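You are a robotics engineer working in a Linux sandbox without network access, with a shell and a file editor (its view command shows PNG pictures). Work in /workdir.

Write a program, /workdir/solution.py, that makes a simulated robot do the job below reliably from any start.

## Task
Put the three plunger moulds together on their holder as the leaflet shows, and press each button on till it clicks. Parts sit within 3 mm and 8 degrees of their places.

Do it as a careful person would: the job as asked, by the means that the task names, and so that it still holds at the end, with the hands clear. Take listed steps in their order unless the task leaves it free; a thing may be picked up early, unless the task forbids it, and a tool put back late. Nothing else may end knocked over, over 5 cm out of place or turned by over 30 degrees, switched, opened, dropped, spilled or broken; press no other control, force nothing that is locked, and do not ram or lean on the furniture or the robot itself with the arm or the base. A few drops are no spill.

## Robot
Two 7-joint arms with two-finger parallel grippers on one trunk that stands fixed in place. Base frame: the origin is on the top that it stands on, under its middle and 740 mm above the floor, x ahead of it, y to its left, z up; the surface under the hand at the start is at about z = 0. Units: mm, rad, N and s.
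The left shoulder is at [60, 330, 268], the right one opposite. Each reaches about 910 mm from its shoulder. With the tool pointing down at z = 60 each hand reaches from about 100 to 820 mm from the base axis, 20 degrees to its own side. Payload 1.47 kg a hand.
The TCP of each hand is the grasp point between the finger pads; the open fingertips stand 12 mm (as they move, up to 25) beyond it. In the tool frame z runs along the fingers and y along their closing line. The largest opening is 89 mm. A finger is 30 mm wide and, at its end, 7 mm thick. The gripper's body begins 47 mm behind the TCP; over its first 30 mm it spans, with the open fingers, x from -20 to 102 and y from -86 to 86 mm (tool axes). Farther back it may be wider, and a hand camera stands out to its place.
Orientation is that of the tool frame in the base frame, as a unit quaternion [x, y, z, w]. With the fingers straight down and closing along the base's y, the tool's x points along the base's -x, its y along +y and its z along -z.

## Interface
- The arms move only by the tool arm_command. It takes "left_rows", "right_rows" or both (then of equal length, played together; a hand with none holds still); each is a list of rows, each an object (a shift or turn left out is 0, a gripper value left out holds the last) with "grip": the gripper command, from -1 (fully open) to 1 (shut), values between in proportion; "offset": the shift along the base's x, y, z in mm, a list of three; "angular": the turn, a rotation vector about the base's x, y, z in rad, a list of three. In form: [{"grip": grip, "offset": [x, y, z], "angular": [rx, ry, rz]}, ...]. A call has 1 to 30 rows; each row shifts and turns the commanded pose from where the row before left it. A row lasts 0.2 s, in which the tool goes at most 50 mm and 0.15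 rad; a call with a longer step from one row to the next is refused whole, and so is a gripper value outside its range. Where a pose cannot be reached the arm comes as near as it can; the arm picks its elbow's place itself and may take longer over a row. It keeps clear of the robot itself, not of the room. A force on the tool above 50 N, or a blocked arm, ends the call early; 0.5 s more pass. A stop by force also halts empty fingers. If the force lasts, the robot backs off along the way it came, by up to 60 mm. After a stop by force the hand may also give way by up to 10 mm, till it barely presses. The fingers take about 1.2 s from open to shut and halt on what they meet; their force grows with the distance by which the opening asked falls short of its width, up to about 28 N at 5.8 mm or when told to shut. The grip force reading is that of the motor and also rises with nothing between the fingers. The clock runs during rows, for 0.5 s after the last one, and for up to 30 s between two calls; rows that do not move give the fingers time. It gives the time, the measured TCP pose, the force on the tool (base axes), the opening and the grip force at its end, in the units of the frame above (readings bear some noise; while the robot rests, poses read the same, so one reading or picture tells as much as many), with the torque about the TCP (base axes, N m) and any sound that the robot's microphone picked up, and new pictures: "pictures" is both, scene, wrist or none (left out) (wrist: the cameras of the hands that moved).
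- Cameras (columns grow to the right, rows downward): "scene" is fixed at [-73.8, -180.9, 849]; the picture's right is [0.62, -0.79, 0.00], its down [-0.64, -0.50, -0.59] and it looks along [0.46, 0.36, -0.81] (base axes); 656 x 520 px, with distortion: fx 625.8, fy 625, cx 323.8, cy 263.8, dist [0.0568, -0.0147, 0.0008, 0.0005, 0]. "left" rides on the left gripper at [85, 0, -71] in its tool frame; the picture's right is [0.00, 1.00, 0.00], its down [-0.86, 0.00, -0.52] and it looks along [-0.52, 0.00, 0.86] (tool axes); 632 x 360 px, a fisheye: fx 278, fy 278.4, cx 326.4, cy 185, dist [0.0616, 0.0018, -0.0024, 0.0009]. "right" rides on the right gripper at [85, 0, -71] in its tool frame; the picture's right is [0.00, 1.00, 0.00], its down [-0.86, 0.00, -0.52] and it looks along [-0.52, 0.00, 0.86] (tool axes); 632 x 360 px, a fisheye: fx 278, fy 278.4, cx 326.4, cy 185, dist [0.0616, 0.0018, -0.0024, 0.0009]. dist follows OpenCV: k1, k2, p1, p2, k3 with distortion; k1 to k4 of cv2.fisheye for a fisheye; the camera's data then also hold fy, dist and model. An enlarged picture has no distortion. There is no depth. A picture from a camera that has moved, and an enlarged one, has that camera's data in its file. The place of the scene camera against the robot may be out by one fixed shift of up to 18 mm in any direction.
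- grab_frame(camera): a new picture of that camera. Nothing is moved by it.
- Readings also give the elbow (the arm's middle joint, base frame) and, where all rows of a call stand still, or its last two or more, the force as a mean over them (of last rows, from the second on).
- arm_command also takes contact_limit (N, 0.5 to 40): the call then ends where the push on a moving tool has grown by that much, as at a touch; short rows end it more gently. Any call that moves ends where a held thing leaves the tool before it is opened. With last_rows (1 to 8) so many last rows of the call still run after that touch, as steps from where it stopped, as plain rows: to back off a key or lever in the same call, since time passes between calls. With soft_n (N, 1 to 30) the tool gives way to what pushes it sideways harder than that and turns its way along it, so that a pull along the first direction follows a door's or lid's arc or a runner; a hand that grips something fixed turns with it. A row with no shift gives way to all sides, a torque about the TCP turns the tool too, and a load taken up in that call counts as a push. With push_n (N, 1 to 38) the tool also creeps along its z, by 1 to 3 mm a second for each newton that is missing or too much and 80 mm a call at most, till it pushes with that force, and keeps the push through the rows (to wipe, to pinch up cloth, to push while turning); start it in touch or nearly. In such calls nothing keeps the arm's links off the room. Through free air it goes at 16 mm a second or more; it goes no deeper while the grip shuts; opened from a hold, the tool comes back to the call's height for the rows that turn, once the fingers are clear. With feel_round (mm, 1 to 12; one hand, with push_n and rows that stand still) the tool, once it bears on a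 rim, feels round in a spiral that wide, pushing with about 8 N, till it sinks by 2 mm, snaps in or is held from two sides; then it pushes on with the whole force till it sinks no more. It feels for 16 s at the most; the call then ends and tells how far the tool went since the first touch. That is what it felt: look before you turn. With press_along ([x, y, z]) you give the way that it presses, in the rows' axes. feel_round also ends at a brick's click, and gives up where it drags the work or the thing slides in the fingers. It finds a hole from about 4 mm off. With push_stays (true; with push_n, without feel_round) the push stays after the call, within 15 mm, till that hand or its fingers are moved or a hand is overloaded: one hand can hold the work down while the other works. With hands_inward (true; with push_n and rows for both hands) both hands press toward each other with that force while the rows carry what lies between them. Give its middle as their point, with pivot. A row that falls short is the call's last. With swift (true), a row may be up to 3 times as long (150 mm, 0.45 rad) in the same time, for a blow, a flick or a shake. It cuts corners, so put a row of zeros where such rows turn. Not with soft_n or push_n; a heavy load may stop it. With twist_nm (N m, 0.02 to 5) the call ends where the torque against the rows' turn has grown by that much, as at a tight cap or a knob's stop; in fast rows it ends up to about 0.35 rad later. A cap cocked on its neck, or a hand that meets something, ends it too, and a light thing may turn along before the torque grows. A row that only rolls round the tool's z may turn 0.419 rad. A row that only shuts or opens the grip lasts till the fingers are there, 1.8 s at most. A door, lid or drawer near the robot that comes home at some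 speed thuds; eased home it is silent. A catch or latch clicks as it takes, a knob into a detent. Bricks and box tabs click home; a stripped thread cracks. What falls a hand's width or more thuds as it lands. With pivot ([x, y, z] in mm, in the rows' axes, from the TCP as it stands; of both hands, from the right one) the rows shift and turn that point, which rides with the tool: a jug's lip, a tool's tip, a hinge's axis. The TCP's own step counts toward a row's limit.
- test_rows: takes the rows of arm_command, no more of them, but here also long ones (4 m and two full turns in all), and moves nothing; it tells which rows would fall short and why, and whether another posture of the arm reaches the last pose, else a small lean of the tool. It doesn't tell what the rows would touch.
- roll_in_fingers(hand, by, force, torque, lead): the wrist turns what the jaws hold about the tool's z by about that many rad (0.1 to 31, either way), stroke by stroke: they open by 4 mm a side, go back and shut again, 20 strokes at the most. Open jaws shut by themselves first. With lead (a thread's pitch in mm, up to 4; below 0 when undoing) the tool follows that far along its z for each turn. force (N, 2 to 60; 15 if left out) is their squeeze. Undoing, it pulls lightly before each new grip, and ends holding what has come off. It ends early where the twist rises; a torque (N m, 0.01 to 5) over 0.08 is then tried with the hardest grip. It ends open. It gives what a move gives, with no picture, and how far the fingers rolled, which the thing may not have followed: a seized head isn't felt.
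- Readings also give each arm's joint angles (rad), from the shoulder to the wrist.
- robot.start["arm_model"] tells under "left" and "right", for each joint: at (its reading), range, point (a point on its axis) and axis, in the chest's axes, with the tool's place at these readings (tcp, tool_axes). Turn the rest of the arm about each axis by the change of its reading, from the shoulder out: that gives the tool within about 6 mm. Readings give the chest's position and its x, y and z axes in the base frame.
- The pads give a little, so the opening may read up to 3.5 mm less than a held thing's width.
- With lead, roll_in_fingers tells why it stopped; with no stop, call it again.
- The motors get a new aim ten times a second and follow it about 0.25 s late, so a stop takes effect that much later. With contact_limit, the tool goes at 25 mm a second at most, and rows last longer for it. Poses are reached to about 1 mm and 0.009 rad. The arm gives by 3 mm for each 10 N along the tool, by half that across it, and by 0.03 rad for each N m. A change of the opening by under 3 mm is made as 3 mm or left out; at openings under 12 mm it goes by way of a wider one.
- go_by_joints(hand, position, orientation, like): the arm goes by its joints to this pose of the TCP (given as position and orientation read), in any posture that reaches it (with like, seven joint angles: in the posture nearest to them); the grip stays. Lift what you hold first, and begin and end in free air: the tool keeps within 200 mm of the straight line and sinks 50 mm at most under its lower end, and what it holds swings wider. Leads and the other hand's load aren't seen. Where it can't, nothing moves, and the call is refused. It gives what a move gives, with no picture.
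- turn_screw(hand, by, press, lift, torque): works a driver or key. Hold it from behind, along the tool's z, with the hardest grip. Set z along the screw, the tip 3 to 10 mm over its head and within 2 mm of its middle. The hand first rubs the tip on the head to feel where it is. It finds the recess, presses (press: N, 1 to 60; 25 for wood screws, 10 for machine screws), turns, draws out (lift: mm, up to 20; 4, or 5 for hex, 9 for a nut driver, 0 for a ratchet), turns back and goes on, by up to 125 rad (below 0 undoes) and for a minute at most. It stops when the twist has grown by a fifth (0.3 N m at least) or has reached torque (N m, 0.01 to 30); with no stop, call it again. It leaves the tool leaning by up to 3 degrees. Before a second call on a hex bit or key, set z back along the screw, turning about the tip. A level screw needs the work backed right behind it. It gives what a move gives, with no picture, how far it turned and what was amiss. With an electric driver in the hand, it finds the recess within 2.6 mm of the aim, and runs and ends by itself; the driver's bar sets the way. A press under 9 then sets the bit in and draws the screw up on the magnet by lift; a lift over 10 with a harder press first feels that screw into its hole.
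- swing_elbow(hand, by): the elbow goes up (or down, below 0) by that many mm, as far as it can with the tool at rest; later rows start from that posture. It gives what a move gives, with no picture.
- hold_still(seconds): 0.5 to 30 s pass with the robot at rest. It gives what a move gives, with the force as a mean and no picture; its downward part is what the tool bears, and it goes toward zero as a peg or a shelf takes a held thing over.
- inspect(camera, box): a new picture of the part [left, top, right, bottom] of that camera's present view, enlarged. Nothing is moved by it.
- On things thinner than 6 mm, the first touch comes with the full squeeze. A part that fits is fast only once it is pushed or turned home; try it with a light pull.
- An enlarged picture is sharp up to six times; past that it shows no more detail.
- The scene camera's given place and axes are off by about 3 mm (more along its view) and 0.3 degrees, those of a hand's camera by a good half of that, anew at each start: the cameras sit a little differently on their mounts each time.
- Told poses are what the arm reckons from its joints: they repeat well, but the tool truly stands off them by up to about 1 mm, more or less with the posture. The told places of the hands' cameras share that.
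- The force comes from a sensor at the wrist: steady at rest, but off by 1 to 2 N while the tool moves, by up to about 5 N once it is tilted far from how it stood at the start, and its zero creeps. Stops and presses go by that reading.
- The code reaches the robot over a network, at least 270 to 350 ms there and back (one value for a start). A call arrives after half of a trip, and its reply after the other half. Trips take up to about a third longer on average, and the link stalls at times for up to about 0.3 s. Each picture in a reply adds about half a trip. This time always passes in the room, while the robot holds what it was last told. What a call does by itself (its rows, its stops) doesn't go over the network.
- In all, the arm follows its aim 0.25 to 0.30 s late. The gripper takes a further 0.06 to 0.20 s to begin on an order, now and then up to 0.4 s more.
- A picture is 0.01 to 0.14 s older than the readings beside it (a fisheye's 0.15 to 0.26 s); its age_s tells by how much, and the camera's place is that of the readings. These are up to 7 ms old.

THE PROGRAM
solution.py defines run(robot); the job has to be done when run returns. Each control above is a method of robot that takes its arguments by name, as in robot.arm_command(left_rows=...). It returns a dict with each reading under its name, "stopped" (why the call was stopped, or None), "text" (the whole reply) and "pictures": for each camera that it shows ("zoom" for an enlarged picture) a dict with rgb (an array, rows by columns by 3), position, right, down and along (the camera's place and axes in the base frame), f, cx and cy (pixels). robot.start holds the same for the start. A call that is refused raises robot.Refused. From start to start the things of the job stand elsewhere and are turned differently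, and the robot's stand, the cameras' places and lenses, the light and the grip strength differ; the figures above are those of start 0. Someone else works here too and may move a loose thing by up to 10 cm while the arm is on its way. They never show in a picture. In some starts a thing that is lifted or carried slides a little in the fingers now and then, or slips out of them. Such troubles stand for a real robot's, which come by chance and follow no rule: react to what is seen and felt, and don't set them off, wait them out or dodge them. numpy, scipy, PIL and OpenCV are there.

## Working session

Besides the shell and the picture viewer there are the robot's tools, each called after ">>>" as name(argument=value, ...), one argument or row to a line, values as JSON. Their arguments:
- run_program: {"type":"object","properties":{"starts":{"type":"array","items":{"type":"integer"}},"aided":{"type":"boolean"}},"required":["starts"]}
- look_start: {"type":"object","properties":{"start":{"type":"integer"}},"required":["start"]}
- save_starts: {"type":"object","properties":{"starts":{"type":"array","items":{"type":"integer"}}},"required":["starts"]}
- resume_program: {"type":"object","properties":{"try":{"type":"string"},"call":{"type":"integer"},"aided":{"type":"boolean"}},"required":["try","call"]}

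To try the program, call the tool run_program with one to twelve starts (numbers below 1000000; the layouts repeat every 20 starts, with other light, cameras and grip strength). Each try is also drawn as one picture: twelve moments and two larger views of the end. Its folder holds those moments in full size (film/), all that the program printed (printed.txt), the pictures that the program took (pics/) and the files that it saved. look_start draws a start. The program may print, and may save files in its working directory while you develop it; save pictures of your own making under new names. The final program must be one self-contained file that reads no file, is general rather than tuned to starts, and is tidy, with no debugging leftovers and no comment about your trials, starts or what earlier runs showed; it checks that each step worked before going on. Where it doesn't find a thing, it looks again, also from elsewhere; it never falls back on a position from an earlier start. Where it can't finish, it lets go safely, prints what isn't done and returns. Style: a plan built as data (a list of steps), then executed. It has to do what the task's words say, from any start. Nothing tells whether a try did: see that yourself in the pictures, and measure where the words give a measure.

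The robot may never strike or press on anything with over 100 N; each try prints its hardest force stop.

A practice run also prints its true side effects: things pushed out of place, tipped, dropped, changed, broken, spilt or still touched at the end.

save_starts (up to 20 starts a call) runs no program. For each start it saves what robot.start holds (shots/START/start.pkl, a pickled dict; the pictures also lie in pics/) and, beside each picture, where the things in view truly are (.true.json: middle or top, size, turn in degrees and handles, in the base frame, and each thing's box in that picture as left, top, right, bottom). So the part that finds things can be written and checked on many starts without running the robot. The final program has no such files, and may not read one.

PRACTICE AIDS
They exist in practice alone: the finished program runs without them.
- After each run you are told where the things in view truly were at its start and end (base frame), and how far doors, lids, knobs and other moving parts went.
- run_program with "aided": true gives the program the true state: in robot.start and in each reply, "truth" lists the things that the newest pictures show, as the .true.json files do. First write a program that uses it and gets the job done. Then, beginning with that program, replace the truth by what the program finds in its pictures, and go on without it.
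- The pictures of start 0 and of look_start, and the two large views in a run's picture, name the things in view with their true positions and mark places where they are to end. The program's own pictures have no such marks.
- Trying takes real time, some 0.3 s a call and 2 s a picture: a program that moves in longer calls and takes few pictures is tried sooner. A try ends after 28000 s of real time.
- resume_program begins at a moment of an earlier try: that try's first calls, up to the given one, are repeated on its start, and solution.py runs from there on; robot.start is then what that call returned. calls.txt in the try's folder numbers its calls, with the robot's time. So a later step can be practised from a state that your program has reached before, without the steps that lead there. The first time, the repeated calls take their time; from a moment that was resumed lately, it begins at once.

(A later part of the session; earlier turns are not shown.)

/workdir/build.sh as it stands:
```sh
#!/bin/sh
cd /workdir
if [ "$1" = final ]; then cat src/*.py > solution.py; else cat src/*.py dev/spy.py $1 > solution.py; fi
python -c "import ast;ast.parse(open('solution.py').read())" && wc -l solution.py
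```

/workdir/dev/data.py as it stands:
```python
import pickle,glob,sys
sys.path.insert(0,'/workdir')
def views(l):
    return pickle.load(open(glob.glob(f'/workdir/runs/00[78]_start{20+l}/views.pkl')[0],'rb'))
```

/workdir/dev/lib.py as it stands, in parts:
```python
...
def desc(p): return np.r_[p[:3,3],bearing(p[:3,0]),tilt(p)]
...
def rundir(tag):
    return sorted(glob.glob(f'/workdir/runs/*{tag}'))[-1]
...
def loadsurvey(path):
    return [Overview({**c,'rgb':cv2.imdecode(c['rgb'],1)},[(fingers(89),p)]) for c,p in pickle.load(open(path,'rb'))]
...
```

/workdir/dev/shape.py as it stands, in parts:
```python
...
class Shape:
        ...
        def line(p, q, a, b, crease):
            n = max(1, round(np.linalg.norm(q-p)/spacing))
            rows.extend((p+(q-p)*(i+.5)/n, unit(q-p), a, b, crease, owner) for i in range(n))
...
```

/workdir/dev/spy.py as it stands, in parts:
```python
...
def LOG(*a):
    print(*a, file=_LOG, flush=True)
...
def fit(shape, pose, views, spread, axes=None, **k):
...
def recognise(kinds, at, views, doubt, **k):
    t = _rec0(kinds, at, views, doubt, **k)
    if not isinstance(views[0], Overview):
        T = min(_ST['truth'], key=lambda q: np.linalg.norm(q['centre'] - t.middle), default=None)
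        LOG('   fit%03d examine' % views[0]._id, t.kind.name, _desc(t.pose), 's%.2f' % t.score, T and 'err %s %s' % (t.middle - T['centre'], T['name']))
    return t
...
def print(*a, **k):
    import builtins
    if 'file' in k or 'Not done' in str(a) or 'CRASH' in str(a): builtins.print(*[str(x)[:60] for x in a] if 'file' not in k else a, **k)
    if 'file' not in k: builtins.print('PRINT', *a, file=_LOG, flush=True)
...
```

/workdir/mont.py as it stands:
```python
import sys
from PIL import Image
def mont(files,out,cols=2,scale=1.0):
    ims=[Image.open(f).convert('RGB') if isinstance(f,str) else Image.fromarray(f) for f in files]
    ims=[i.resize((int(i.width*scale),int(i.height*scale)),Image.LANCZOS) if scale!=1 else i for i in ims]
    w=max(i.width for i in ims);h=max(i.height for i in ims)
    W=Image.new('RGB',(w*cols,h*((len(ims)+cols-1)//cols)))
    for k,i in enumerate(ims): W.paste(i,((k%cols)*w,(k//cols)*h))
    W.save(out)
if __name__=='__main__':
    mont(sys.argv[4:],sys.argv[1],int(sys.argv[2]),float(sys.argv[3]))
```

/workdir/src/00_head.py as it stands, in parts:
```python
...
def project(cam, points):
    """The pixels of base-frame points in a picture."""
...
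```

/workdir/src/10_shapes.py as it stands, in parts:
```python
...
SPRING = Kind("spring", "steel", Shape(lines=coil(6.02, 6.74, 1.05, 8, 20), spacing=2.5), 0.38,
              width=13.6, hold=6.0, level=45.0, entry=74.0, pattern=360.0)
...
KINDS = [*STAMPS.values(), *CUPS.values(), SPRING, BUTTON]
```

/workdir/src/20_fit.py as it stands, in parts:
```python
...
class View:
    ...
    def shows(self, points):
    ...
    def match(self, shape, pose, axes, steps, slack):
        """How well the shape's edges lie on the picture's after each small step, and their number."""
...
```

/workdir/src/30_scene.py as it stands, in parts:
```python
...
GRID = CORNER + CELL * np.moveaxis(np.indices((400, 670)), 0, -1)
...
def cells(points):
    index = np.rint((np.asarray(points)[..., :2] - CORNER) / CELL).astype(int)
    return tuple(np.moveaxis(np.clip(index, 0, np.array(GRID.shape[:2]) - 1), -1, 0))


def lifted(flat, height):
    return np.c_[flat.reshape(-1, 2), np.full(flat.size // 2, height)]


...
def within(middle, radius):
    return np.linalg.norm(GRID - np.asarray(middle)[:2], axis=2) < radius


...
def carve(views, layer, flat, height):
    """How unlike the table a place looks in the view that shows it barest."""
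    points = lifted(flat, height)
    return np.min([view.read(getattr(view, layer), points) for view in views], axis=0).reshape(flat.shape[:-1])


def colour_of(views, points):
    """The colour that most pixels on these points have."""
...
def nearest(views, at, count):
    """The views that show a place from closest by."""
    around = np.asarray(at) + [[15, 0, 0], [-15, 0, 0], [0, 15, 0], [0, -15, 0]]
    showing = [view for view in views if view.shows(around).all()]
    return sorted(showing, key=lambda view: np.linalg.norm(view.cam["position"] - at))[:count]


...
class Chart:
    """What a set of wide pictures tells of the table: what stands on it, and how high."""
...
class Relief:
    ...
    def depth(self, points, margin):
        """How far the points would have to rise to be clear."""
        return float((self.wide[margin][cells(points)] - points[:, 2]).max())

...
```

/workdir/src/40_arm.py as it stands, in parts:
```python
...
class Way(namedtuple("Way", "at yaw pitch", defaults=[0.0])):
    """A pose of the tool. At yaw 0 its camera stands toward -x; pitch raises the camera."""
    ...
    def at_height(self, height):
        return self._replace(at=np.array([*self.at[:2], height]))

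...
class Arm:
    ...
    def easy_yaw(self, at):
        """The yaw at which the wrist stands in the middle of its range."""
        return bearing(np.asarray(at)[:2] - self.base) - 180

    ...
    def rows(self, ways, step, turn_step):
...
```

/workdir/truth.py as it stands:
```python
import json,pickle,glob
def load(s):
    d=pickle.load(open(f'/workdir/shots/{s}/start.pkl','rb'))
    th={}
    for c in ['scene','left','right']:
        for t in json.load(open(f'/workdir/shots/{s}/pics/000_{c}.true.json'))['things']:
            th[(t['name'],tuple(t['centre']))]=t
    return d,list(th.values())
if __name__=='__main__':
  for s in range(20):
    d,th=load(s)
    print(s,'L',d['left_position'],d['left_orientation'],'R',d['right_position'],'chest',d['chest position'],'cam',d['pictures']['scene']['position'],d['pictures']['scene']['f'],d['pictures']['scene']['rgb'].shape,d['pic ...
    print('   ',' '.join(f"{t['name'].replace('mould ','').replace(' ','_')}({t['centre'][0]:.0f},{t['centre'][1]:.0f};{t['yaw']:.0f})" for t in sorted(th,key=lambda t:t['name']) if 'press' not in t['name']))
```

>>> run_program(
  starts=[68],
  aided=true,
)

```text
start 68: the program ran to its end; ended at 34 s after 13 calls; force stops 0; side effects: none; picture: runs/016_start68/film.png
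truly, at the start (base frame, mm): round stamp middle [456.0, 304.0, 32.0], turned -97.0 degrees; round mould cup middle [282.0, 165.0, 15.0], turned -76.0 degrees; mould spring middle [339.0, 539.0, 10.0], turned 147.0 degrees; square stamp middle [145.0, 573.0, 32.0], turned 66.0 degrees; square mould cup middle [118.0, 196.0, 15.0], turned 108.0 degrees; mould spring middle [293.0, 488.0, 10.0], turned 160.0 degrees; hexagon stamp middle [458.0, 416.0, 32.0], turned -149.0 degrees; hexagon mould cup middle [200.0, 469.0, 15.0], turned -66.0 degrees; mould spring middle [201.0, 384.0, 10.0], turned 24.0 degrees; mould button middle [472.0, 193.0, 8.0], turned -110.0 degrees; mould button middle [228.0, 227.0, 8.0], turned -10.0 degrees; mould button middle [156.0, 104.0, 8.0], turned -139.0 degrees; press barrel middle [433.0, -40.0, 44.0], turned -90.0 degrees; press die middle [343.0, 10.0, 4.0], turned -90.0 degrees; press die middle [343.0, -65.0, 4.0], turned -90.0 degrees; press die middle [258.0, 10.0, 4.0], turned -90.0 degrees
truly, at the end (base frame, mm): round stamp middle [456.0, 304.0, 32.0], turned -97.0 degrees; round mould cup middle [282.0, 165.0, 15.0], turned -76.0 degrees; mould spring middle [339.0, 539.0, 10.0], turned 147.0 degrees; square stamp middle [145.0, 573.0, 32.0], turned 66.0 degrees; square mould cup middle [118.0, 196.0, 15.0], turned 108.0 degrees; mould spring middle [293.0, 488.0, 10.0], turned 160.0 degrees; hexagon stamp middle [458.0, 416.0, 32.0], turned -149.0 degrees; hexagon mould cup middle [200.0, 469.0, 15.0], turned -66.0 degrees; mould spring middle [201.0, 384.0, 10.0], turned 24.0 degrees; mould button middle [472.0, 193.0, 8.0], turned -110.0 degrees; mould button middle [228.0, 227.0, 8.0], turned -10.0 degrees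; mould button middle [156.0, 104.0, 8.0], turned -139.0 degrees; leaflet middle [622.0, -190.0, 133.0], turned -90.0 degrees; leaflet middle [613.0, 370.0, 133.0], turned -89.0 degrees
```

```bash
cd /workdir && cut -c1-220 runs/016_start68/log.txt
```

```text
#1 t5 park<engage<run l [330.5 581.4 319.7] F [-0.1 -0.3 -0.1] w 88.8 0.1 E [-10 325 556]   
    J [ 0.8  0.1  0.1  1.7 -0.   1.4 -2.3] yaw off 130
#2 t8 run r [ 369.6 -130.   230.2] F [ 0.  -0.1  0.2] w 88.8 0.0 E [  18 -355  562]   
    J [ 0.6 -0.3 -0.   2.4  0.   1.1 -1. ] yaw off 57
#3 t10 run r [289.5  51.  230.7] F [0.2 0.4 0. ] w 88.8 0.1 E [  69 -301  564]   
    J [ 0.7 -0.1  0.3  2.1  0.   1.1 -0.6] yaw off 31
#4 t15 run r [370.8  50.1 229.9] F [0.  0.2 0. ] w 88.8 0.0 E [ 110 -277  557]   
    J [ 0.6  0.1  0.3  2.  -0.   1.1  2.5] yaw off -141
#5 t18 run r [ 290.2 -129.5  230.4] F [ 0.3 -0.1  0.1] w 88.8 0.0 E [ -38 -393  541]   
    J [ 0.6 -0.6  0.1  2.6  0.1  1.2  2.2] yaw off -131
#6 t19 run r [ 370.9 -260.2  230.1] F [-0.1  0.   0. ] w 88.8 0.0 E [ -29 -384  545]   
    J [ 0.4 -0.5 -0.2  2.5 -0.1  1.1  1.9] yaw off -103
#7 t21 run r [ 370.6 -259.8  230.1] F [ 0.  -0.2  0. ] w 88.8 0.2 E [ -30 -385  546]   
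time_s: 20.6
left_position: [330.4, 581.2, 319.5]
left_orientation: [0.93, 0.366, 0.0, 0.001]
left_contact_force: [-0.1, -0.3, 0.0]
left_torque: [0.05, -0.02, 0.0]
left_grip_width: 88.8
left_gripper_force: 0.0
left_joint angles: [-0.325, -0.401, -0.347, 2.147, -0.133, 1.377, 0.131]
left_elbow: [-10.
    J [ 0.4 -0.5 -0.2  2.5 -0.1  1.1  1.9] yaw off -103
#8 t25 park<run r [ 346.7 -210.8  288.5] F [ 0.  -0.2  0. ] w 88.8 0.1 E [ -24 -423  537] stopped in row 13 (right hand): the arm was blocked (forearm on something outside); the commanded pose is now the measured one  
    J [ 0.7 -0.6 -0.3  2.4 -0.2  1.3  0.8] yaw off -37
#9 t26 run r [ 346.7 -210.9  288.5] F [ 0.  -0.2  0.1] w 88.8 0.1 E [ -23 -424  537]   
    J [ 0.7 -0.6 -0.3  2.4 -0.2  1.3  0.8] yaw off -37
#10 t28 run r [ 343.7 -233.6  294.6] F [ 0.1 -0.2  0.4] w 88.8 0.1 E [ -41 -421  532] stopped in row 3 (right hand): the arm was blocked (forearm on something outside); the commanded pose is now the measured one  
    J [ 0.6 -0.6 -0.2  2.4 -0.1  1.4  0.7] yaw off -30
#11 t30 run r [ 322.8 -247.4  322.9] F [-0.2 -0.2  0.1] w 88.8 0.1 E [ -64 -422  523] stopped in row 3 (right hand): the arm was blocked (forearm on something outside); the commanded pose is now the measured one  
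    J [ 0.6 -0.7 -0.2  2.4 -0.1  1.5  0.6] yaw off -27
#12 t32 run r [ 329.8 -330.   500.3] F [-0.3  0.   0.1] w 88.8 0.1 E [ -23 -409  543]   
    J [ 0.6 -0.6 -0.3  1.7 -0.2  2.   0.3] yaw off 0
#13 t34 run r [ 499.8 -330.3  450.1] F [-0.3 -0.4  0.1] w 88.8 0.0 E [ 100 -336  563]   
    J [ 0.6 -0.  -0.6  1.4 -0.   1.7  0. ] yaw off 0
```

View /workdir/runs/016_start68/film.png

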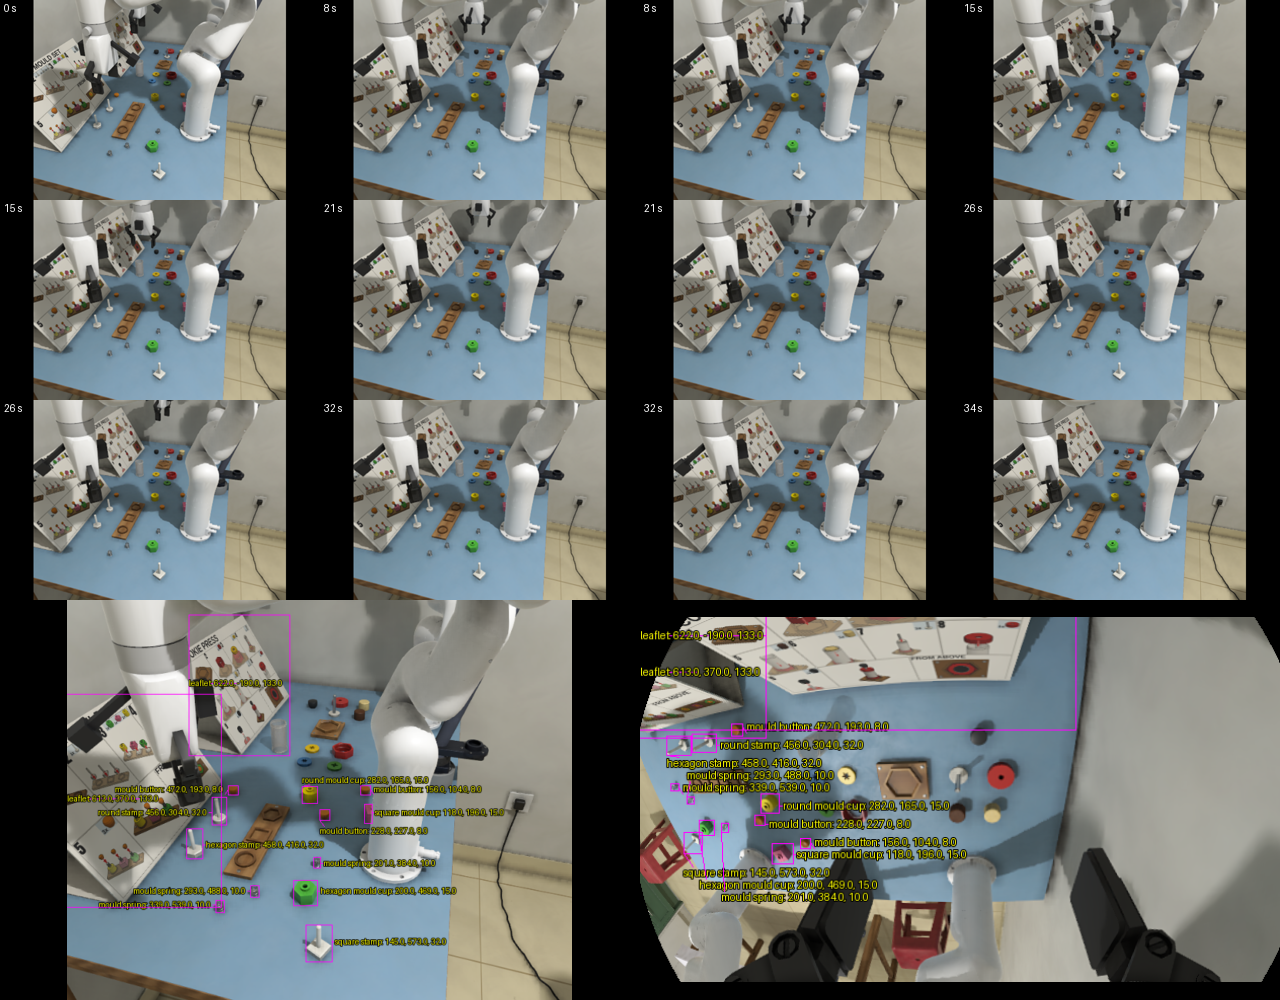

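```bash
cd /workdir/dev && cat > s13.py <<'E'
from lib import *
V=loadsurvey(rundir(sys.argv[1])+'/survey%s.pkl'%sys.argv[2]); at=np.array([float(sys.argv[3]),float(sys.argv[4]),10]); c=Chart(V)
ims=[]
for v in V:
    u=project(v.cam,at)[0].astype(int); im=cv2.copyMakeBorder(v.cam['rgb'],60,60,60,60,0)
    if 0<u[0]<v.cam['rgb'].shape[1] and 0<u[1]<v.cam['rgb'].shape[0]: ims.append(cv2.resize(im[u[1]+10:u[1]+110,u[0]+10:u[0]+110],(300,300),interpolation=cv2.INTER_CUBIC))
i,k=cells(at); sl=np.s_[max(i-50,0):i+50,k-50:k+50]
for M in (np.minimum(carve(V,'odd',GRID,5.),2)*127,c.depth*10,np.minimum(carve(V,'busy',GRID,8.),2)*127):
    ims.append(cv2.resize(cv2.cvtColor(np.clip(M[sl][::-1,::-1],0,255).astype(np.uint8),cv2.COLOR_GRAY2RGB),(300,300),interpolation=0))
mont(ims,'/workdir/pics/a.png',5,1)
print(c.depth[i-4:i+5,k-4:k+5].max(), ndimage.uniform_filter(c.covered.astype(float),45)[i,k])
views=nearest(V,at,2); print([np.round(v.cam['position']) for v in views]); print(colour_of(views,lifted(GRID[within(at,10)],10.)))
t=recognise([k for k in KINDS if k.colour==colour_of(views,lifted(GRID[within(at,10)],10.))] or [SPRING],at,views,4.); print(t.kind.name,t.score,desc(t.pose))
E
python s13.py 015_start58 1 184 284
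```

```text
17.88854381999832 0.12938271604938148
[array([290., 345., 300.]), array([372., 176., 301.])]
orange
button 0.2816611223846911 [187.61 282.89   3.11   0.     0.  ]
```

View /workdir/pics/a.png

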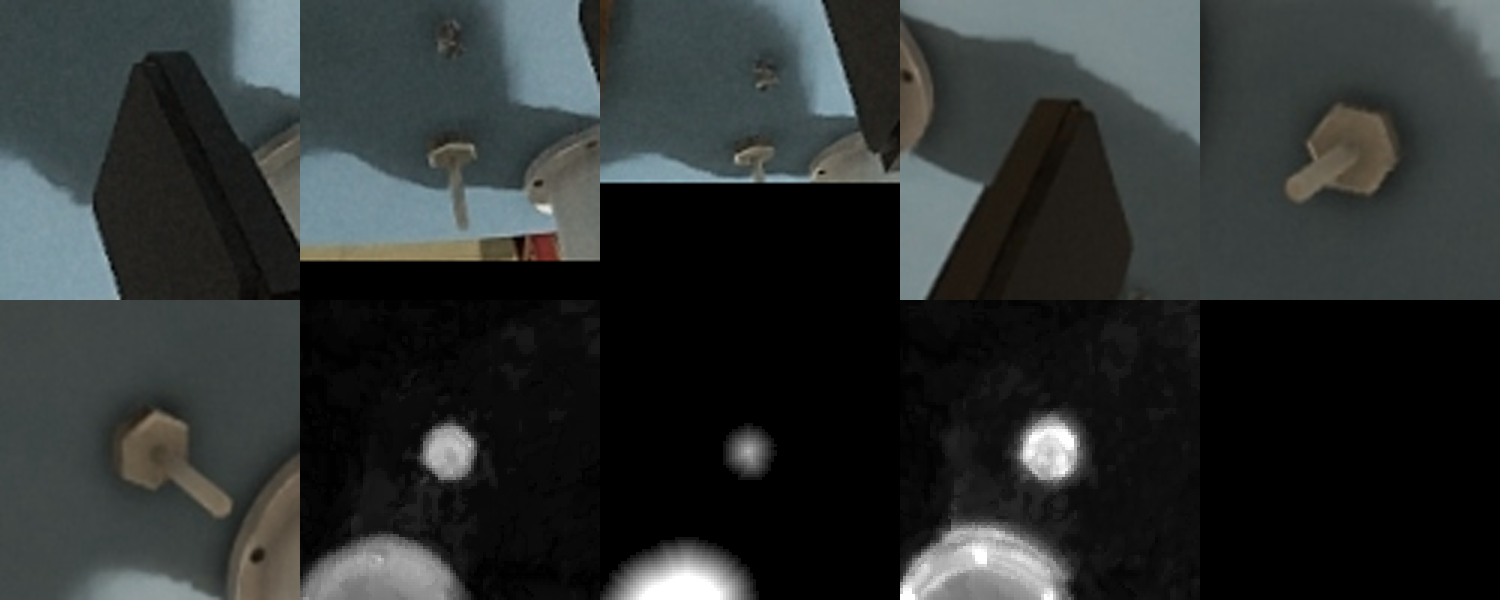

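```bash
cd /workdir/dev && cat > s14.py <<'E'
from lib import *
from truth import load
from multiprocessing import Pool
cv2.setNumThreads(1)
def tint(l): return np.stack([l[...,2]-l[...,0],2*l[...,1]-l[...,0]-l[...,2]],-1)
def px(v,P):
    P=P[v.shows(P)]; u=np.rint(project(v.cam,P)).astype(int); return v.log[u[:,1],u[:,0]],v.odd[u[:,1],u[:,0]]
def one(p):
    s=int(p.split('start')[1].split('/')[0]); V=loadsurvey(p); out=[]
    for t in load(s%20)[1]:
        n=t['name'].split()[-1]
        if n in('stamp','cup','button','die','ring','spring'):
            at=np.array(t['centre'],float); vs=nearest(V,[*at[:2],10],2)
            if not vs: continue
            r={'stamp':12,'cup':15,'button':8,'spring':5}.get(n,14); d=[]
            for v in vs:
                a,_=px(v,lifted(GRID[within(at,r)],10.)); b,o=px(v,lifted(GRID[within(at,r+30)&~within(at,r+12)],0.))
                if len(a) and (o<1).any(): d.append(np.c_[tint(a)-np.median(tint(b[o<1]),0), a.mean(1)-np.median(b[o<1].mean(1))])
            if d: out.append((t['name'] if n=='cup' else n,s,*np.median(np.vstack(d),0)))
    return out
R=sum(Pool(2).map(one,sorted(glob.glob('/workdir/runs/01[0-5]*/survey1.pkl'))),[]); pickle.dump(R,open('/tmp/col.pkl','wb'))
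im=np.full((700,1000,3),255,np.uint8); C={'stamp':(90,90,90),'round mould cup':(200,200,0),'square mould cup':(255,100,180),'hexagon mould cup':(0,170,0),'button':(255,120,0),'die':(0,0,255),'ring':(150,0,0),'spring':(0,200,200)}
for n,s,a,b,c in R: cv2.circle(im,(int(800+a*220),int(450-b*150)),3,C[n],-1)
for x in range(-3,1): cv2.line(im,(800+x*220,0),(800+x*220,700),(200,200,200))
for y in range(-1,3): cv2.line(im,(0,450-y*150),(1000,450-y*150),(200,200,200))
mont([im],'/workdir/pics/a.png',1,1)
for n in C:
    A=np.array([r[2:] for r in R if r[0]==n]); print(n,len(A),np.median(A,0),A.min(0),A.max(0))
E
python s14.py
```

```text
stamp 105 [-0.36 -0.04  0.26] [-0.39 -0.07 -0.08] [-0.3  -0.01  0.38]
round mould cup 35 [-1.64  1.13 -0.26] [-2.63  0.83 -0.64] [-1.38  2.05  0.02]
square mould cup 35 [-0.62 -0.81  0.05] [-0.69 -0.91 -0.17] [-0.55 -0.72  0.18]
hexagon mould cup 35 [-0.45  1.23 -0.32] [-0.51  0.91 -0.45] [-0.24  1.46 -0.09]
button 105 [-1.65  0.4  -0.19] [-1.93  0.17 -0.33] [-1.23  0.73 -0.02]
die 68 [-0.29  0.61 -0.19] [-1.69 -0.01 -0.33] [ 0.46  0.99 -0.14]
numpy/_core/fromnumeric.py:3860: RuntimeWarning: Mean of empty slice.
  return _methods._mean(a, axis=axis, dtype=dtype,
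numpy/_core/_methods.py:144: RuntimeWarning: invalid value encountered in scalar divide
  ret = ret.dtype.type(ret / rcount)
Traceback (most recent call last):
  File "/workdir/dev/s14.py", line 28, in <module>
    A=np.array([r[2:] for r in R if r[0]==n]); print(n,len(A),np.median(A,0),A.min(0),A.max(0))
                                                                             ~~~~~^^^
ValueError: zero-size array to reduction operation minimum which has no identity
```

View /workdir/pics/a.png

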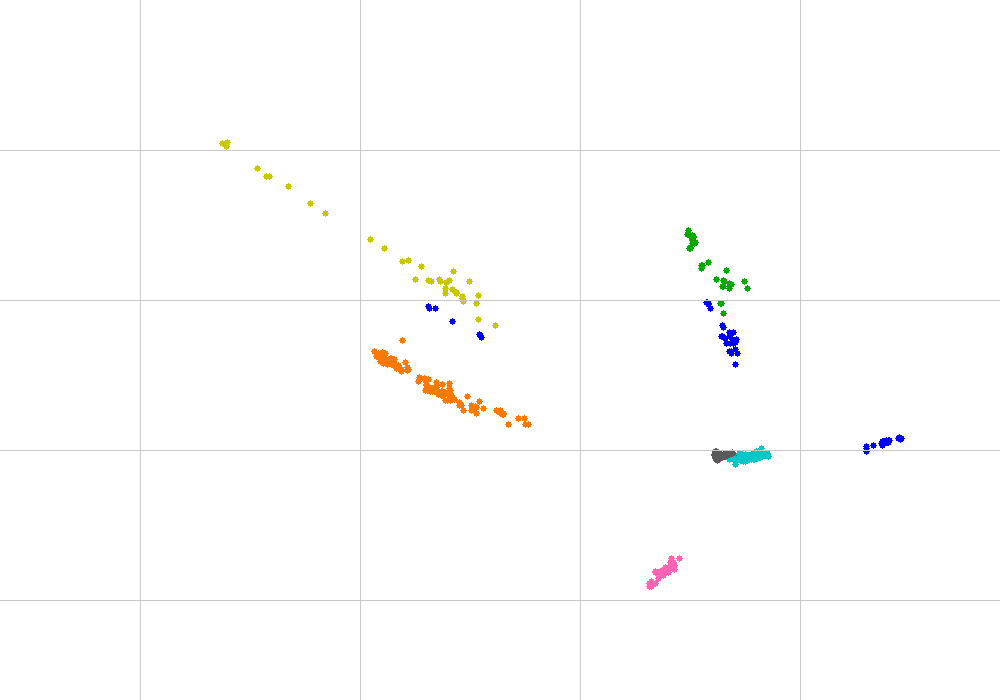

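```bash
cd /workdir/runs && grep -B9 "fingers met" 015_start64/log.txt | cut -c1-250; echo; grep " test " 015_start61/log.txt | grep -v "test ok" | cut -c1-200; echo; grep -B5 -A1 "slipped" 015_start59/log.txt | cut -c1-220; grep SURVEY 015_start59/log.txt | tail -3 | cut -c1-400; grep -B4 "there is no spring" 015_start59/log.txt | cut -c1-200; for s in 64 66 67 68; do grep -B4 "has moved" 015_start$s/log.txt | cut -c1-170; done
```

```text
#152 t245 travel<fetch<mount l [213.3 158.4 122.3] F [0.5 0.1 0.3] w 53.3 0.0   
   fit026 examine hexagon cup [214.5 157.6  -0.6  26.6   0. ] s0.87 err [-0.5 -0.4 -0.6] hexagon mould cup
== hexagon cup [214.5 157.6  14.4]
#154 test ok
   grasp left (yaw -303 pitch 0) (yaw -300 pitch -0)
#155 t247 travel<fetch<mount l [214.6 157.4 122. ] F [ 0.3  0.2 -0.1] w 53.3 0.1   
#156 t250 pick<fetch<mount l [214.2 157.8  66.1] F [0.4 0.4 0.2] w 53.3 0.1   
#157 t251 pick<fetch<mount l [213.9 157.5  64.8] F [0.3 0.5 0.3] w 53.3 0.1   left hand out of reach, approached as far as the arm can: row 1 (row 1: the arm would meet the robot's body; short by 4.0 mm and 0.0 rad)
#158 t252 pick<fetch<mount l [213.9 157.5  64.9] F [0.1 0.2 0.3] w 53.3 0.1   left hand out of reach, approached as far as the arm can: row 1 (row 1: the arm would meet the robot's body; short by 5.0 mm and 0.0 rad)
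PRINT To put the hexagon cup over its stamp: the fingers met something beside the hexagon cup.
--
#182 t303 travel<fetch<mount l [216.2 156.4 122.9] F [0.3 0.3 0.1] w 52.8 0.0   
   fit027 examine hexagon cup [214.4 157.5  -0.6  26.6   0. ] s0.89 err [-0.6 -0.5 -0.6] hexagon mould cup
== hexagon cup [214.4 157.5  14.4]
#184 test ok
   grasp left (yaw -363 pitch 0) (yaw -300 pitch -0)
#185 t307 travel<fetch<mount l [216.4 156.4 123. ] F [0.7 0.3 0.2] w 52.8 0.1   
#186 t308 pick<fetch<mount l [215.9 157.3  66.1] F [0.4 0.2 0.4] w 52.8 0.2   
#187 t310 pick<fetch<mount l [215.4 157.2  61.9] F [0.5 0.  0.4] w 52.8 0.0   left hand out of reach, approached as far as the arm can: row 2 (row 2: the arm would meet the robot's body; short by 4.0 mm and 0.0 rad)
#188 t311 pick<fetch<mount l [215.5 157.1  62. ] F [ 0.6 -0.1 -0.1] w 52.8 0.0   left hand out of reach, approached as far as the arm can: row 1 (row 1: the arm would meet the robot's body; short by 4.0 mm and 0.0 rad)
PRINT To put the hexagon cup over its stamp: the fingers met something beside the hexagon cup.

#38 test left hand would fall short: row 4, 6 (row 4: the arm would meet the robot's body; short by 48.0 mm and 0.0 rad; another posture of the arm reaches the last pose)
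#39 test left hand would fall short: row 4, 5, 6 (row 4: the arm would meet the robot's body; short by 150.0 mm and 0.0 rad; another posture of the arm reaches the last pose)
#43 test left hand would fall short: row 6 (row 6: the arm would meet the robot's body; short by 127.0 mm and 0.0 rad; another posture of the arm reaches the last pose)
#44 test left hand would fall short: row 4, 5, 6 (row 4: the arm would meet the robot's body; short by 88.0 mm and 0.0 rad; another posture of the arm reaches the last pose)
#45 test left hand would fall short: row 4, 5, 6 (row 4: the arm would meet the robot's body; short by 126.0 mm and 0.0 rad; another posture of the arm reaches the last pose)

#146 t241 pick<fetch<mount l [475.7  22.8  56.7] F [0.  0.2 0.1] w 29.1 0.0   
#147 t243 pick<fetch<mount l [475.5  22.4  31.4] F [-0.3  0.1 -0.1] w 29.1 0.1   
   fit037 pick spring [475.2  22.5  -0.5 140.3   0. ] moved [-0.7 -0.2 -0.6 -6. ] s0.58 err [-1.8  0.5 -0.6] yaw -11.7 mould spring
#149 t246 set_jaws<pick<fetch l [475.6  22.5  31.4] F [-0.2  0.2 -0.3] w 14.3 27.5   
#150 t248 carry<place<mount l [354.2  83.9 115. ] F [ 0.2  0.2 -0.3] w 0.0 21.3 stopped in row 10 (left hand): the held thing left the tool; the commanded pose is now the measured one  
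PRINT To put a spring on the square mould: the spring slipped out of the fingers.
#151 t250 set_jaws<recover<carry_out l [354.4  84.3 115. ] F [-0.1  0.3 -0.1] w 16.1 0.0   
SURVEY [342.8  89.8  -1.1  90.1   0. ] round cup(344,-316;0)0.35 button(433,263;0)0.83 button(208,111;0)0.66 button(363,377;0)0.73 spring(318,256;0)0.67 spring(408,6;0)0.56
SURVEY [342.8  89.8  -1.1  90.1   0. ] round cup(343,-318;0)0.39 hexagon cup(258,-241;0)0.31 button(433,263;0)0.78 button(363,376;0)0.78 button(209,112;0)0.66 spring(408,6;0)0.69 spring(718,-154;0)0.30
SURVEY [342.8  89.8  -1.1  90.1   0. ] round cup(344,-317;0)0.40 button(209,112;0)0.72 button(433,263;0)0.78 button(363,376;0)0.72 spring(408,6;0)0.52 spring(718,-164;0)0.42
#193 test ok
   grasp left (yaw -180 pitch 0) (yaw -183 pitch -0)
#194 t326 travel<fetch<mount l [408.5   6.4 125. ] F [-0.4  0.  -0.2] w 29.9 0.0   
   fit044 examine spring [418.8   4.5  -0.3 160.9   0. ] s0.28 err [10.8 -4.5  2.6] mould spring
PRINT To put a spring on the hexagon mould: there is no spring where one was seen.
#255 t429 travel<fetch<mount l [144.  -24.  124.6] F [0.5 0.  0.2] w 30.0 0.1   
#256 t430 pick<fetch<mount l [144.4 -24.2  57. ] F [0.6 0.  0.4] w 30.0 0.0   
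#257 t432 pick<fetch<mount l [144.  -24.1  30.6] F [0.5 0.  0.3] w 30.0 0.1   
   fit041 pick spring [144.3 -32.8  -0.8  99.1   0. ] moved [  0.3  -7.7  -0.9 -18.4] s0.06 err [-79.7  26.2  -0.8] yaw -6.9 mould spring
PRINT To put a spring on the square mould: the spring has moved.
#129 t209 travel<fetch<mount l [422.5  59.1 124.2] F [0.  0.3 0. ] w 29.7 0.0   
#130 t210 pick<fetch<mount l [422.7  60.1  55.6] F [ 0.2 -0.3  0.4] w 29.7 0.1   
#131 t212 pick<fetch<mount l [422.9  59.   30.9] F [-0.1 -0.2  0.3] w 29.7 0.2   
   fit032 pick spring [430.6  59.2   0.4 160.7   0. ] moved [  8.2   0.2   0.5 315.3] s0.03 err [14.6 61.2  0.4] yaw -6.3 mould spring
PRINT To put a spring on the round mould: the spring has moved.
#167 t257 travel<fetch<mount l [431.4 324.7 124.5] F [-0.2  0.6  0.4] w 29.2 0.0   
#168 t258 pick<fetch<mount l [431.2 324.5  57.5] F [-0.1  0.6  0.4] w 29.2 0.1   
#169 t260 pick<fetch<mount l [430.5 324.3  31. ] F [-0.3  0.4  0.2] w 29.2 0.1   
   fit042 pick spring [ 403.5  327.1    3.  -132.8    0. ] moved [-27.9   3.2   2.8  19.2] s0.00 err [-54.5  47.1   3. ] yaw 7.2 mould spring
PRINT To put a spring on the hexagon mould: the spring has moved.
#180 t302 travel<fetch<mount l [471.1 192.8 123.5] F [-0.3 -0.2  0.1] w 39.2 0.1   
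#181 t303 pick<fetch<mount l [470.1 191.6  52.9] F [ 0.  -0.3  0. ] w 39.2 0.1   
#182 t305 pick<fetch<mount l [470.6 192.6  28.6] F [-0.1  0.1  0. ] w 39.2 0.1   
   fit047 pick button [473.  194.6   0.9   0.    0. ] moved [1.1 2.1 0.7 0. ] s0.18 err [81.  59.6  0.9] yaw -5.0 mould button
PRINT To put a button on the round mould: the button has moved.
```

```bash
cd /workdir && grep -A3 "== hexagon cup" runs/015_start64/log.txt | tail -4 | cut -c1-150; cat > dev/x1.py <<'E'

def run(robot):
    def T(rows): return robot.test_rows(left_rows=rows)['text'][:150]
    s=robot.start; LOG(s['left_position'],s['left_joint angles'],s['left_elbow'])
    for n in (1,2,4,9,18): LOG(n,T([{'offset':[0,0,-90/n]}]*n))
    for k in range(4):
        r=robot.arm_command(left_rows=[{'offset':[0,0,-18]}]); LOG(r['left_position'],r['left_joint angles'],r['left_elbow'],[l for l in r['text'].split('\n') if 'short' in l])
        if k==2:
            for n in (1,2,7): LOG(n,T([{'offset':[0,0,-35/n]}]*n))
    r=robot.arm_command(left_rows=[{'offset':[0,0,45]}]*3)
    # reach near the own base: radius at which the descent is refused, by pitch
    p=np.array(r['left_position']); q=Rotation.from_quat(r['left_orientation'])
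    class A(Arm):
        def __init__(a): a.robot,a.name,a.reply,a.heard=robot,'left',r,''; a.base=np.array([60.,330]); a.aim=a.pose; a.roll_sense=-1
    a=A()
    for b in (-48,0,40):
      for off in (0,-90,90):
        out=[]
        for rad in (180,200,220,240,260,280):
            at=np.r_[a.base+rad*np.array([np.cos(np.radians(b)),np.sin(np.radians(b))]),28]
            w=Way(at,a.easy_yaw(at)+off); rows=a.rows([w.at_height(120)],500,100); a2=len(rows); rows+= [{'offset':[0,0,-92/18]}]*18
            t=T(rows); out.append('%d:%s'%(rad,'ok' if 'short' not in t else t.split('row ')[1].split(',')[0].split(' ')[0]+'/%d'%a2))
        LOG(b,off,out)
E
./build.sh dev/x1.py
```

```text
== hexagon cup [215.  157.9  14.4]
#215 test ok
   grasp left (yaw -123 pitch 0) (yaw -120 pitch -0)
#216 t369 travel<fetch<mount l [216.2 158.4 123. ] F [0.7 0.1 0.2] w 52.8 0.0   
1142 solution.py
```

>>> resume_program(
  try="015_start64",
  call=155,
  aided=true,
)

```text
start 64: the program ran to its end; ended at 276 s after 67 calls; force stops 0; side effects: none; picture: runs/017_start64/film.png
truly, at the start (base frame, mm): round stamp middle [172.0, 42.0, 32.0], turned -52.0 degrees; round mould cup middle [356.0, -129.0, 15.0], turned 115.0 degrees; mould spring middle [424.0, 74.0, 10.0], turned 176.0 degrees; square stamp middle [295.0, 259.0, 32.0], turned -96.0 degrees; square mould cup middle [153.0, -200.0, 15.0], turned 72.0 degrees; mould spring middle [146.0, 104.0, 10.0], turned -9.0 degrees; hexagon stamp middle [109.0, 46.0, 32.0], turned 117.0 degrees; hexagon mould cup middle [215.0, 158.0, 15.0], turned -153.0 degrees; mould spring middle [144.0, -25.0, 10.0], turned 44.0 degrees; mould button middle [434.0, 116.0, 8.0], turned 128.0 degrees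; mould button middle [374.0, 22.0, 8.0], turned -141.0 degrees; mould button middle [155.0, -123.0, 8.0], turned -157.0 degrees; leaflet middle [572.0, 40.0, 133.0], turned -90.0 degrees
truly, at the end (base frame, mm): round stamp middle [294.0, 116.0, 42.0], turned -49.0 degrees; round mould cup middle [294.0, 116.0, 30.0], turned 117.0 degrees; mould spring middle [424.0, 74.0, 10.0], turned 176.0 degrees; square stamp middle [294.0, 40.0, 42.0], turned -90.0 degrees; square mould cup middle [294.0, 40.0, 30.0], turned 0.0 degrees; mould spring middle [146.0, 104.0, 10.0], turned -9.0 degrees; hexagon stamp middle [293.0, -36.0, 42.0], turned 90.0 degrees; hexagon mould cup middle [215.0, 158.0, 15.0], turned -153.0 degrees; mould spring middle [144.0, -25.0, 10.0], turned 44.0 degrees; mould button middle [434.0, 116.0, 8.0], turned 128.0 degrees; mould button middle [374.0, 22.0, 8.0], turned -141.0 degrees; mould button middle [155.0, -123.0, 8.0], turned -157.0 degrees; press barrel middle [383.0, -340.0, 44.0], turned -90.0 degrees; press piston middle [288.0, -605.0, 35.0], turned -90.0 degrees; leaflet middle [572.0, -490.0, 133.0], turned -90.0 degrees; press die middle [293.0, -365.0, 4.0], turned -90.0 degrees
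```

```bash
cd /workdir && cut -c1-260 runs/017*/log.txt
```

```text
[214.5, 157.2, 122.1] [-1.529, 1.021, 2.304, 2.93, -0.759, 1.171, -0.71] [108.8, 560.1, 451.1]
1 every row is in reach
2 every row is in reach
4 every row is in reach
9 every row is in reach
18 every row is in reach
[213.7, 157.8, 104.0] [-1.543, 0.969, 2.262, 2.96, -0.798, 1.093, -0.712] [106.9, 550.9, 462.2] []
[213.9, 157.7, 85.7] [-1.253, 1.344, 1.943, 2.934, -1.161, 1.426, -0.463] [193.9, 582.1, 352.0] []
[213.8, 156.9, 68.2] [-1.157, 1.641, 1.799, 2.929, -1.36, 1.688, -0.377] [225.0, 578.1, 260.1] []
1 left hand would fall short: row 1 (row 1: the arm would meet the robot's body; short by 35.0 mm and 0.0 rad; another posture of the arm reaches the la
2 left hand would fall short: row 1, 2 (row 1: the arm would meet the robot's body; short by 18.0 mm and 0.0 rad; another posture of the arm reaches the
7 left hand would fall short: row 1, 2, 3, 4, 5, 6, 7 (row 1: the arm would meet the robot's body; short by 4.0 mm and 0.0 rad; another posture of the a
[214.0, 157.3, 68.3] [-1.159, 1.639, 1.801, 2.93, -1.36, 1.688, -0.377] [224.1, 577.8, 260.0] ["left hand out of reach, approached as far as the arm can: row 1 (row 1: the arm would meet the robot's body; short by 18.0 mm and 0.0 rad)"]
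-48 0 ['180:5/1', '200:12/1', '220:ok', '240:ok', '260:ok', '280:ok']
-48 -90 ['180:6/1', '200:14/1', '220:ok', '240:ok', '260:ok', '280:ok']
-48 90 ['180:6/2', '200:13/2', '220:ok', '240:ok', '260:ok', '280:ok']
0 0 ['180:7/2', '200:15/2', '220:ok', '240:ok', '260:ok', '280:ok']
0 -90 ['180:5/1', '200:7/1', '220:ok', '240:ok', '260:ok', '280:ok']
0 90 ['180:8/3', '200:15/3', '220:ok', '240:ok', '260:ok', '280:ok']
40 0 ['180:2/2', '200:2/2', '220:6/2', '240:ok', '260:ok', '280:ok']
40 -90 ['180:1/1', '200:1/1', '220:8/1', '240:ok', '260:ok', '280:ok']
40 90 ['180:3/3', '200:3/3', '220:7/3', '240:15/3', '260:ok', '280:ok']
```

```bash
cd /workdir/runs && cat 01[235]*/log.txt | python -c "
import sys,re,collections,numpy as np
D=collections.defaultdict(dict); n=0
for l in sys.stdin:
    if l.startswith('#1 '): n+=1
    m=re.match(r'\s+fit(\d+) (\S+) (?:\S+ )?(stamp|cup|spring|button|holder) .*? s([-\d.]+)',l)
    if m:
        k=(m[2],m[3]); D[k][n,m[1]]=max(D[k].get((n,m[1]),0),float(m[4]))
for k in sorted(D): v=np.sort(list(D[k].values())); print(k,len(v),v[:5],'med',np.median(v))
"
```

```text
('examine', 'button') 64 [0.99 1.01 1.01 1.01 1.04] med 1.1
('examine', 'cup') 67 [0.45 0.68 0.7  0.72 0.72] med 0.83
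('examine', 'spring') 67 [0.28 0.45 0.48 0.48 0.48] med 0.53
('examine', 'stamp') 74 [0.47 0.5  0.52 0.56 0.57] med 0.65
('pick', 'button') 61 [0.18 1.12 1.13 1.14 1.17] med 1.25
('pick', 'cup') 67 [0.65 0.66 0.67 0.7  0.71] med 0.8
('pick', 'spring') 71 [0.   0.03 0.06 0.06 0.07] med 0.58
('pick', 'stamp') 74 [0.5  0.53 0.54 0.55 0.56] med 0.62
('recognise', 'cup') 3 [0.78 0.85 0.89] med 0.85
('recognise', 'spring') 5 [0.55 0.56 0.56 0.62 0.71] med 0.56
('recognise', 'stamp') 3 [0.67 0.7  0.72] med 0.7
('seated', 'button') 60 [0.91 0.93 0.96 0.99 1.01] med 1.105
('seated', 'cup') 67 [0.24 0.71 0.73 0.76 0.76] med 0.86
('seated', 'spring') 65 [0.3  0.5  0.51 0.51 0.51] med 0.58
('seated', 'stamp') 74 [0.52 0.54 0.55 0.57 0.58] med 0.68
('sight_goal', 'cup') 129 [0.56 0.58 0.6  0.61 0.63] med 0.85
('sight_goal', 'holder') 74 [0.51 0.52 0.54 0.54 0.54] med 0.62
('sight_goal', 'stamp') 66 [0.   0.47 0.5  0.51 0.51] med 0.61
('sight_held', 'button') 62 [0.91 0.98 0.99 0.99 1.  ] med 1.08
('sight_held', 'cup') 66 [0.61 0.63 0.63 0.63 0.64] med 0.76
('sight_held', 'spring') 67 [0.51 0.55 0.55 0.55 0.55] med 0.61
('sight_held', 'stamp') 74 [0.45 0.45 0.45 0.48 0.48] med 0.54
```

```bash
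cd /workdir/runs && grep -E "seated .* cup .* s0\.2|sight_goal .*stamp .* s-?0\.0" 01[235]*/log.txt | cut -c1-190; grep -A1 -E "seated spring .* s0\.30" 01[235]*/log.txt | cut -c1-190 | tail -6; grep -B12 -E "sight_goal .*stamp .* s-?0\.0" 01[235]*/log.txt | cut -c1-200
```

```text
013_start52/log.txt:   fit018 seated round cup [345.6 118.4  11.   90.1   4.1] moved [ 3.4  2.  -2.7  0. ] s0.24 err [-82.4  42.5  10.9] yaw 0.1 hexagon mould cup
013_start56/log.txt:   fit024 sight_goal square stamp [344.7  39.6   8.6  90.6   0. ] moved [ 0.3 -0.4  0.4  0.5] s0.00 err [ 0.7 -1.4 -1.4] yaw 0.6 square stamp
015_start59/log.txt:   fit038 seated spring [348.5  88.9  38.5 -15.5   2.7] moved [  5.7  -0.9  -5.4 -15.6] s0.30 err [  4.4 -77.5  -6.5] yaw -8.5 mould spring
015_start59/log.txt-== spring [318. 256.  10.]
013_start56/log.txt-#98 test left hand would fall short: row 12 (row 12: the arm would meet the robot's body; short by 16.0 mm and 0.0 rad; another posture of the arm reaches the last pose)
013_start56/log.txt-#99 t176 park<engage<choose_grasp l [328.9 570.8 300. ] F [-0.3 -0.5 -0.2] w 49.2 0.1   
013_start56/log.txt-#100 test ok
013_start56/log.txt-   grasp right (yaw -43 pitch 45) (yaw -180 pitch 45)
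013_start56/log.txt-#101 t183 travel<fetch<mount r [140.2   2.8 127.6] F [-0.4  0.6  0. ] w 52.8 0.1   
013_start56/log.txt-#102 t184 travel<fetch<mount r [138.5   2.7 126.5] F [-0.4  0.7 -0.3] w 52.8 0.1   
013_start56/log.txt-#103 t185 pick<fetch<mount r [137.8   1.3  69.2] F [-0.5  0.4 -0.2] w 52.8 0.1   
013_start56/log.txt-#104 t188 pick<fetch<mount r [138.8   1.8  35.5] F [-0.2  0.6 -0.4] w 52.8 0.1   
013_start56/log.txt-   fit022 pick square cup [133.4   6.   -0.   46.9   0. ] moved [ 0.1 -0.6  0.   0. ] s0.97 err [-0.6 -0.  -0. ] yaw -0.1 square mould cup
013_start56/log.txt-#106 t190 set_jaws<pick<fetch r [138.8   1.6  35.5] F [-0.3  0.4  0.1] w 37.2 27.7   
013_start56/log.txt-#107 t197 carry<place<mount r [336.2  39.5 115. ] F [-0.3 -0.1 -0.3] w 37.2 27.8   
013_start56/log.txt-   fit023 sight_held square cup [343.7  39.1  80.2 -89.9   0.8] moved [ 0.5 -0.5  0.7 -0.4] s0.98 err [ 0.5 -0.9  0.2] yaw 0.1 square mould cup
013_start56/log.txt:   fit024 sight_goal square stamp [344.7  39.6   8.6  90.6   0. ] moved [ 0.3 -0.4  0.4  0.5] s0.00 err [ 0.7 -1.4 -1.4] yaw 0.6 square stamp
```

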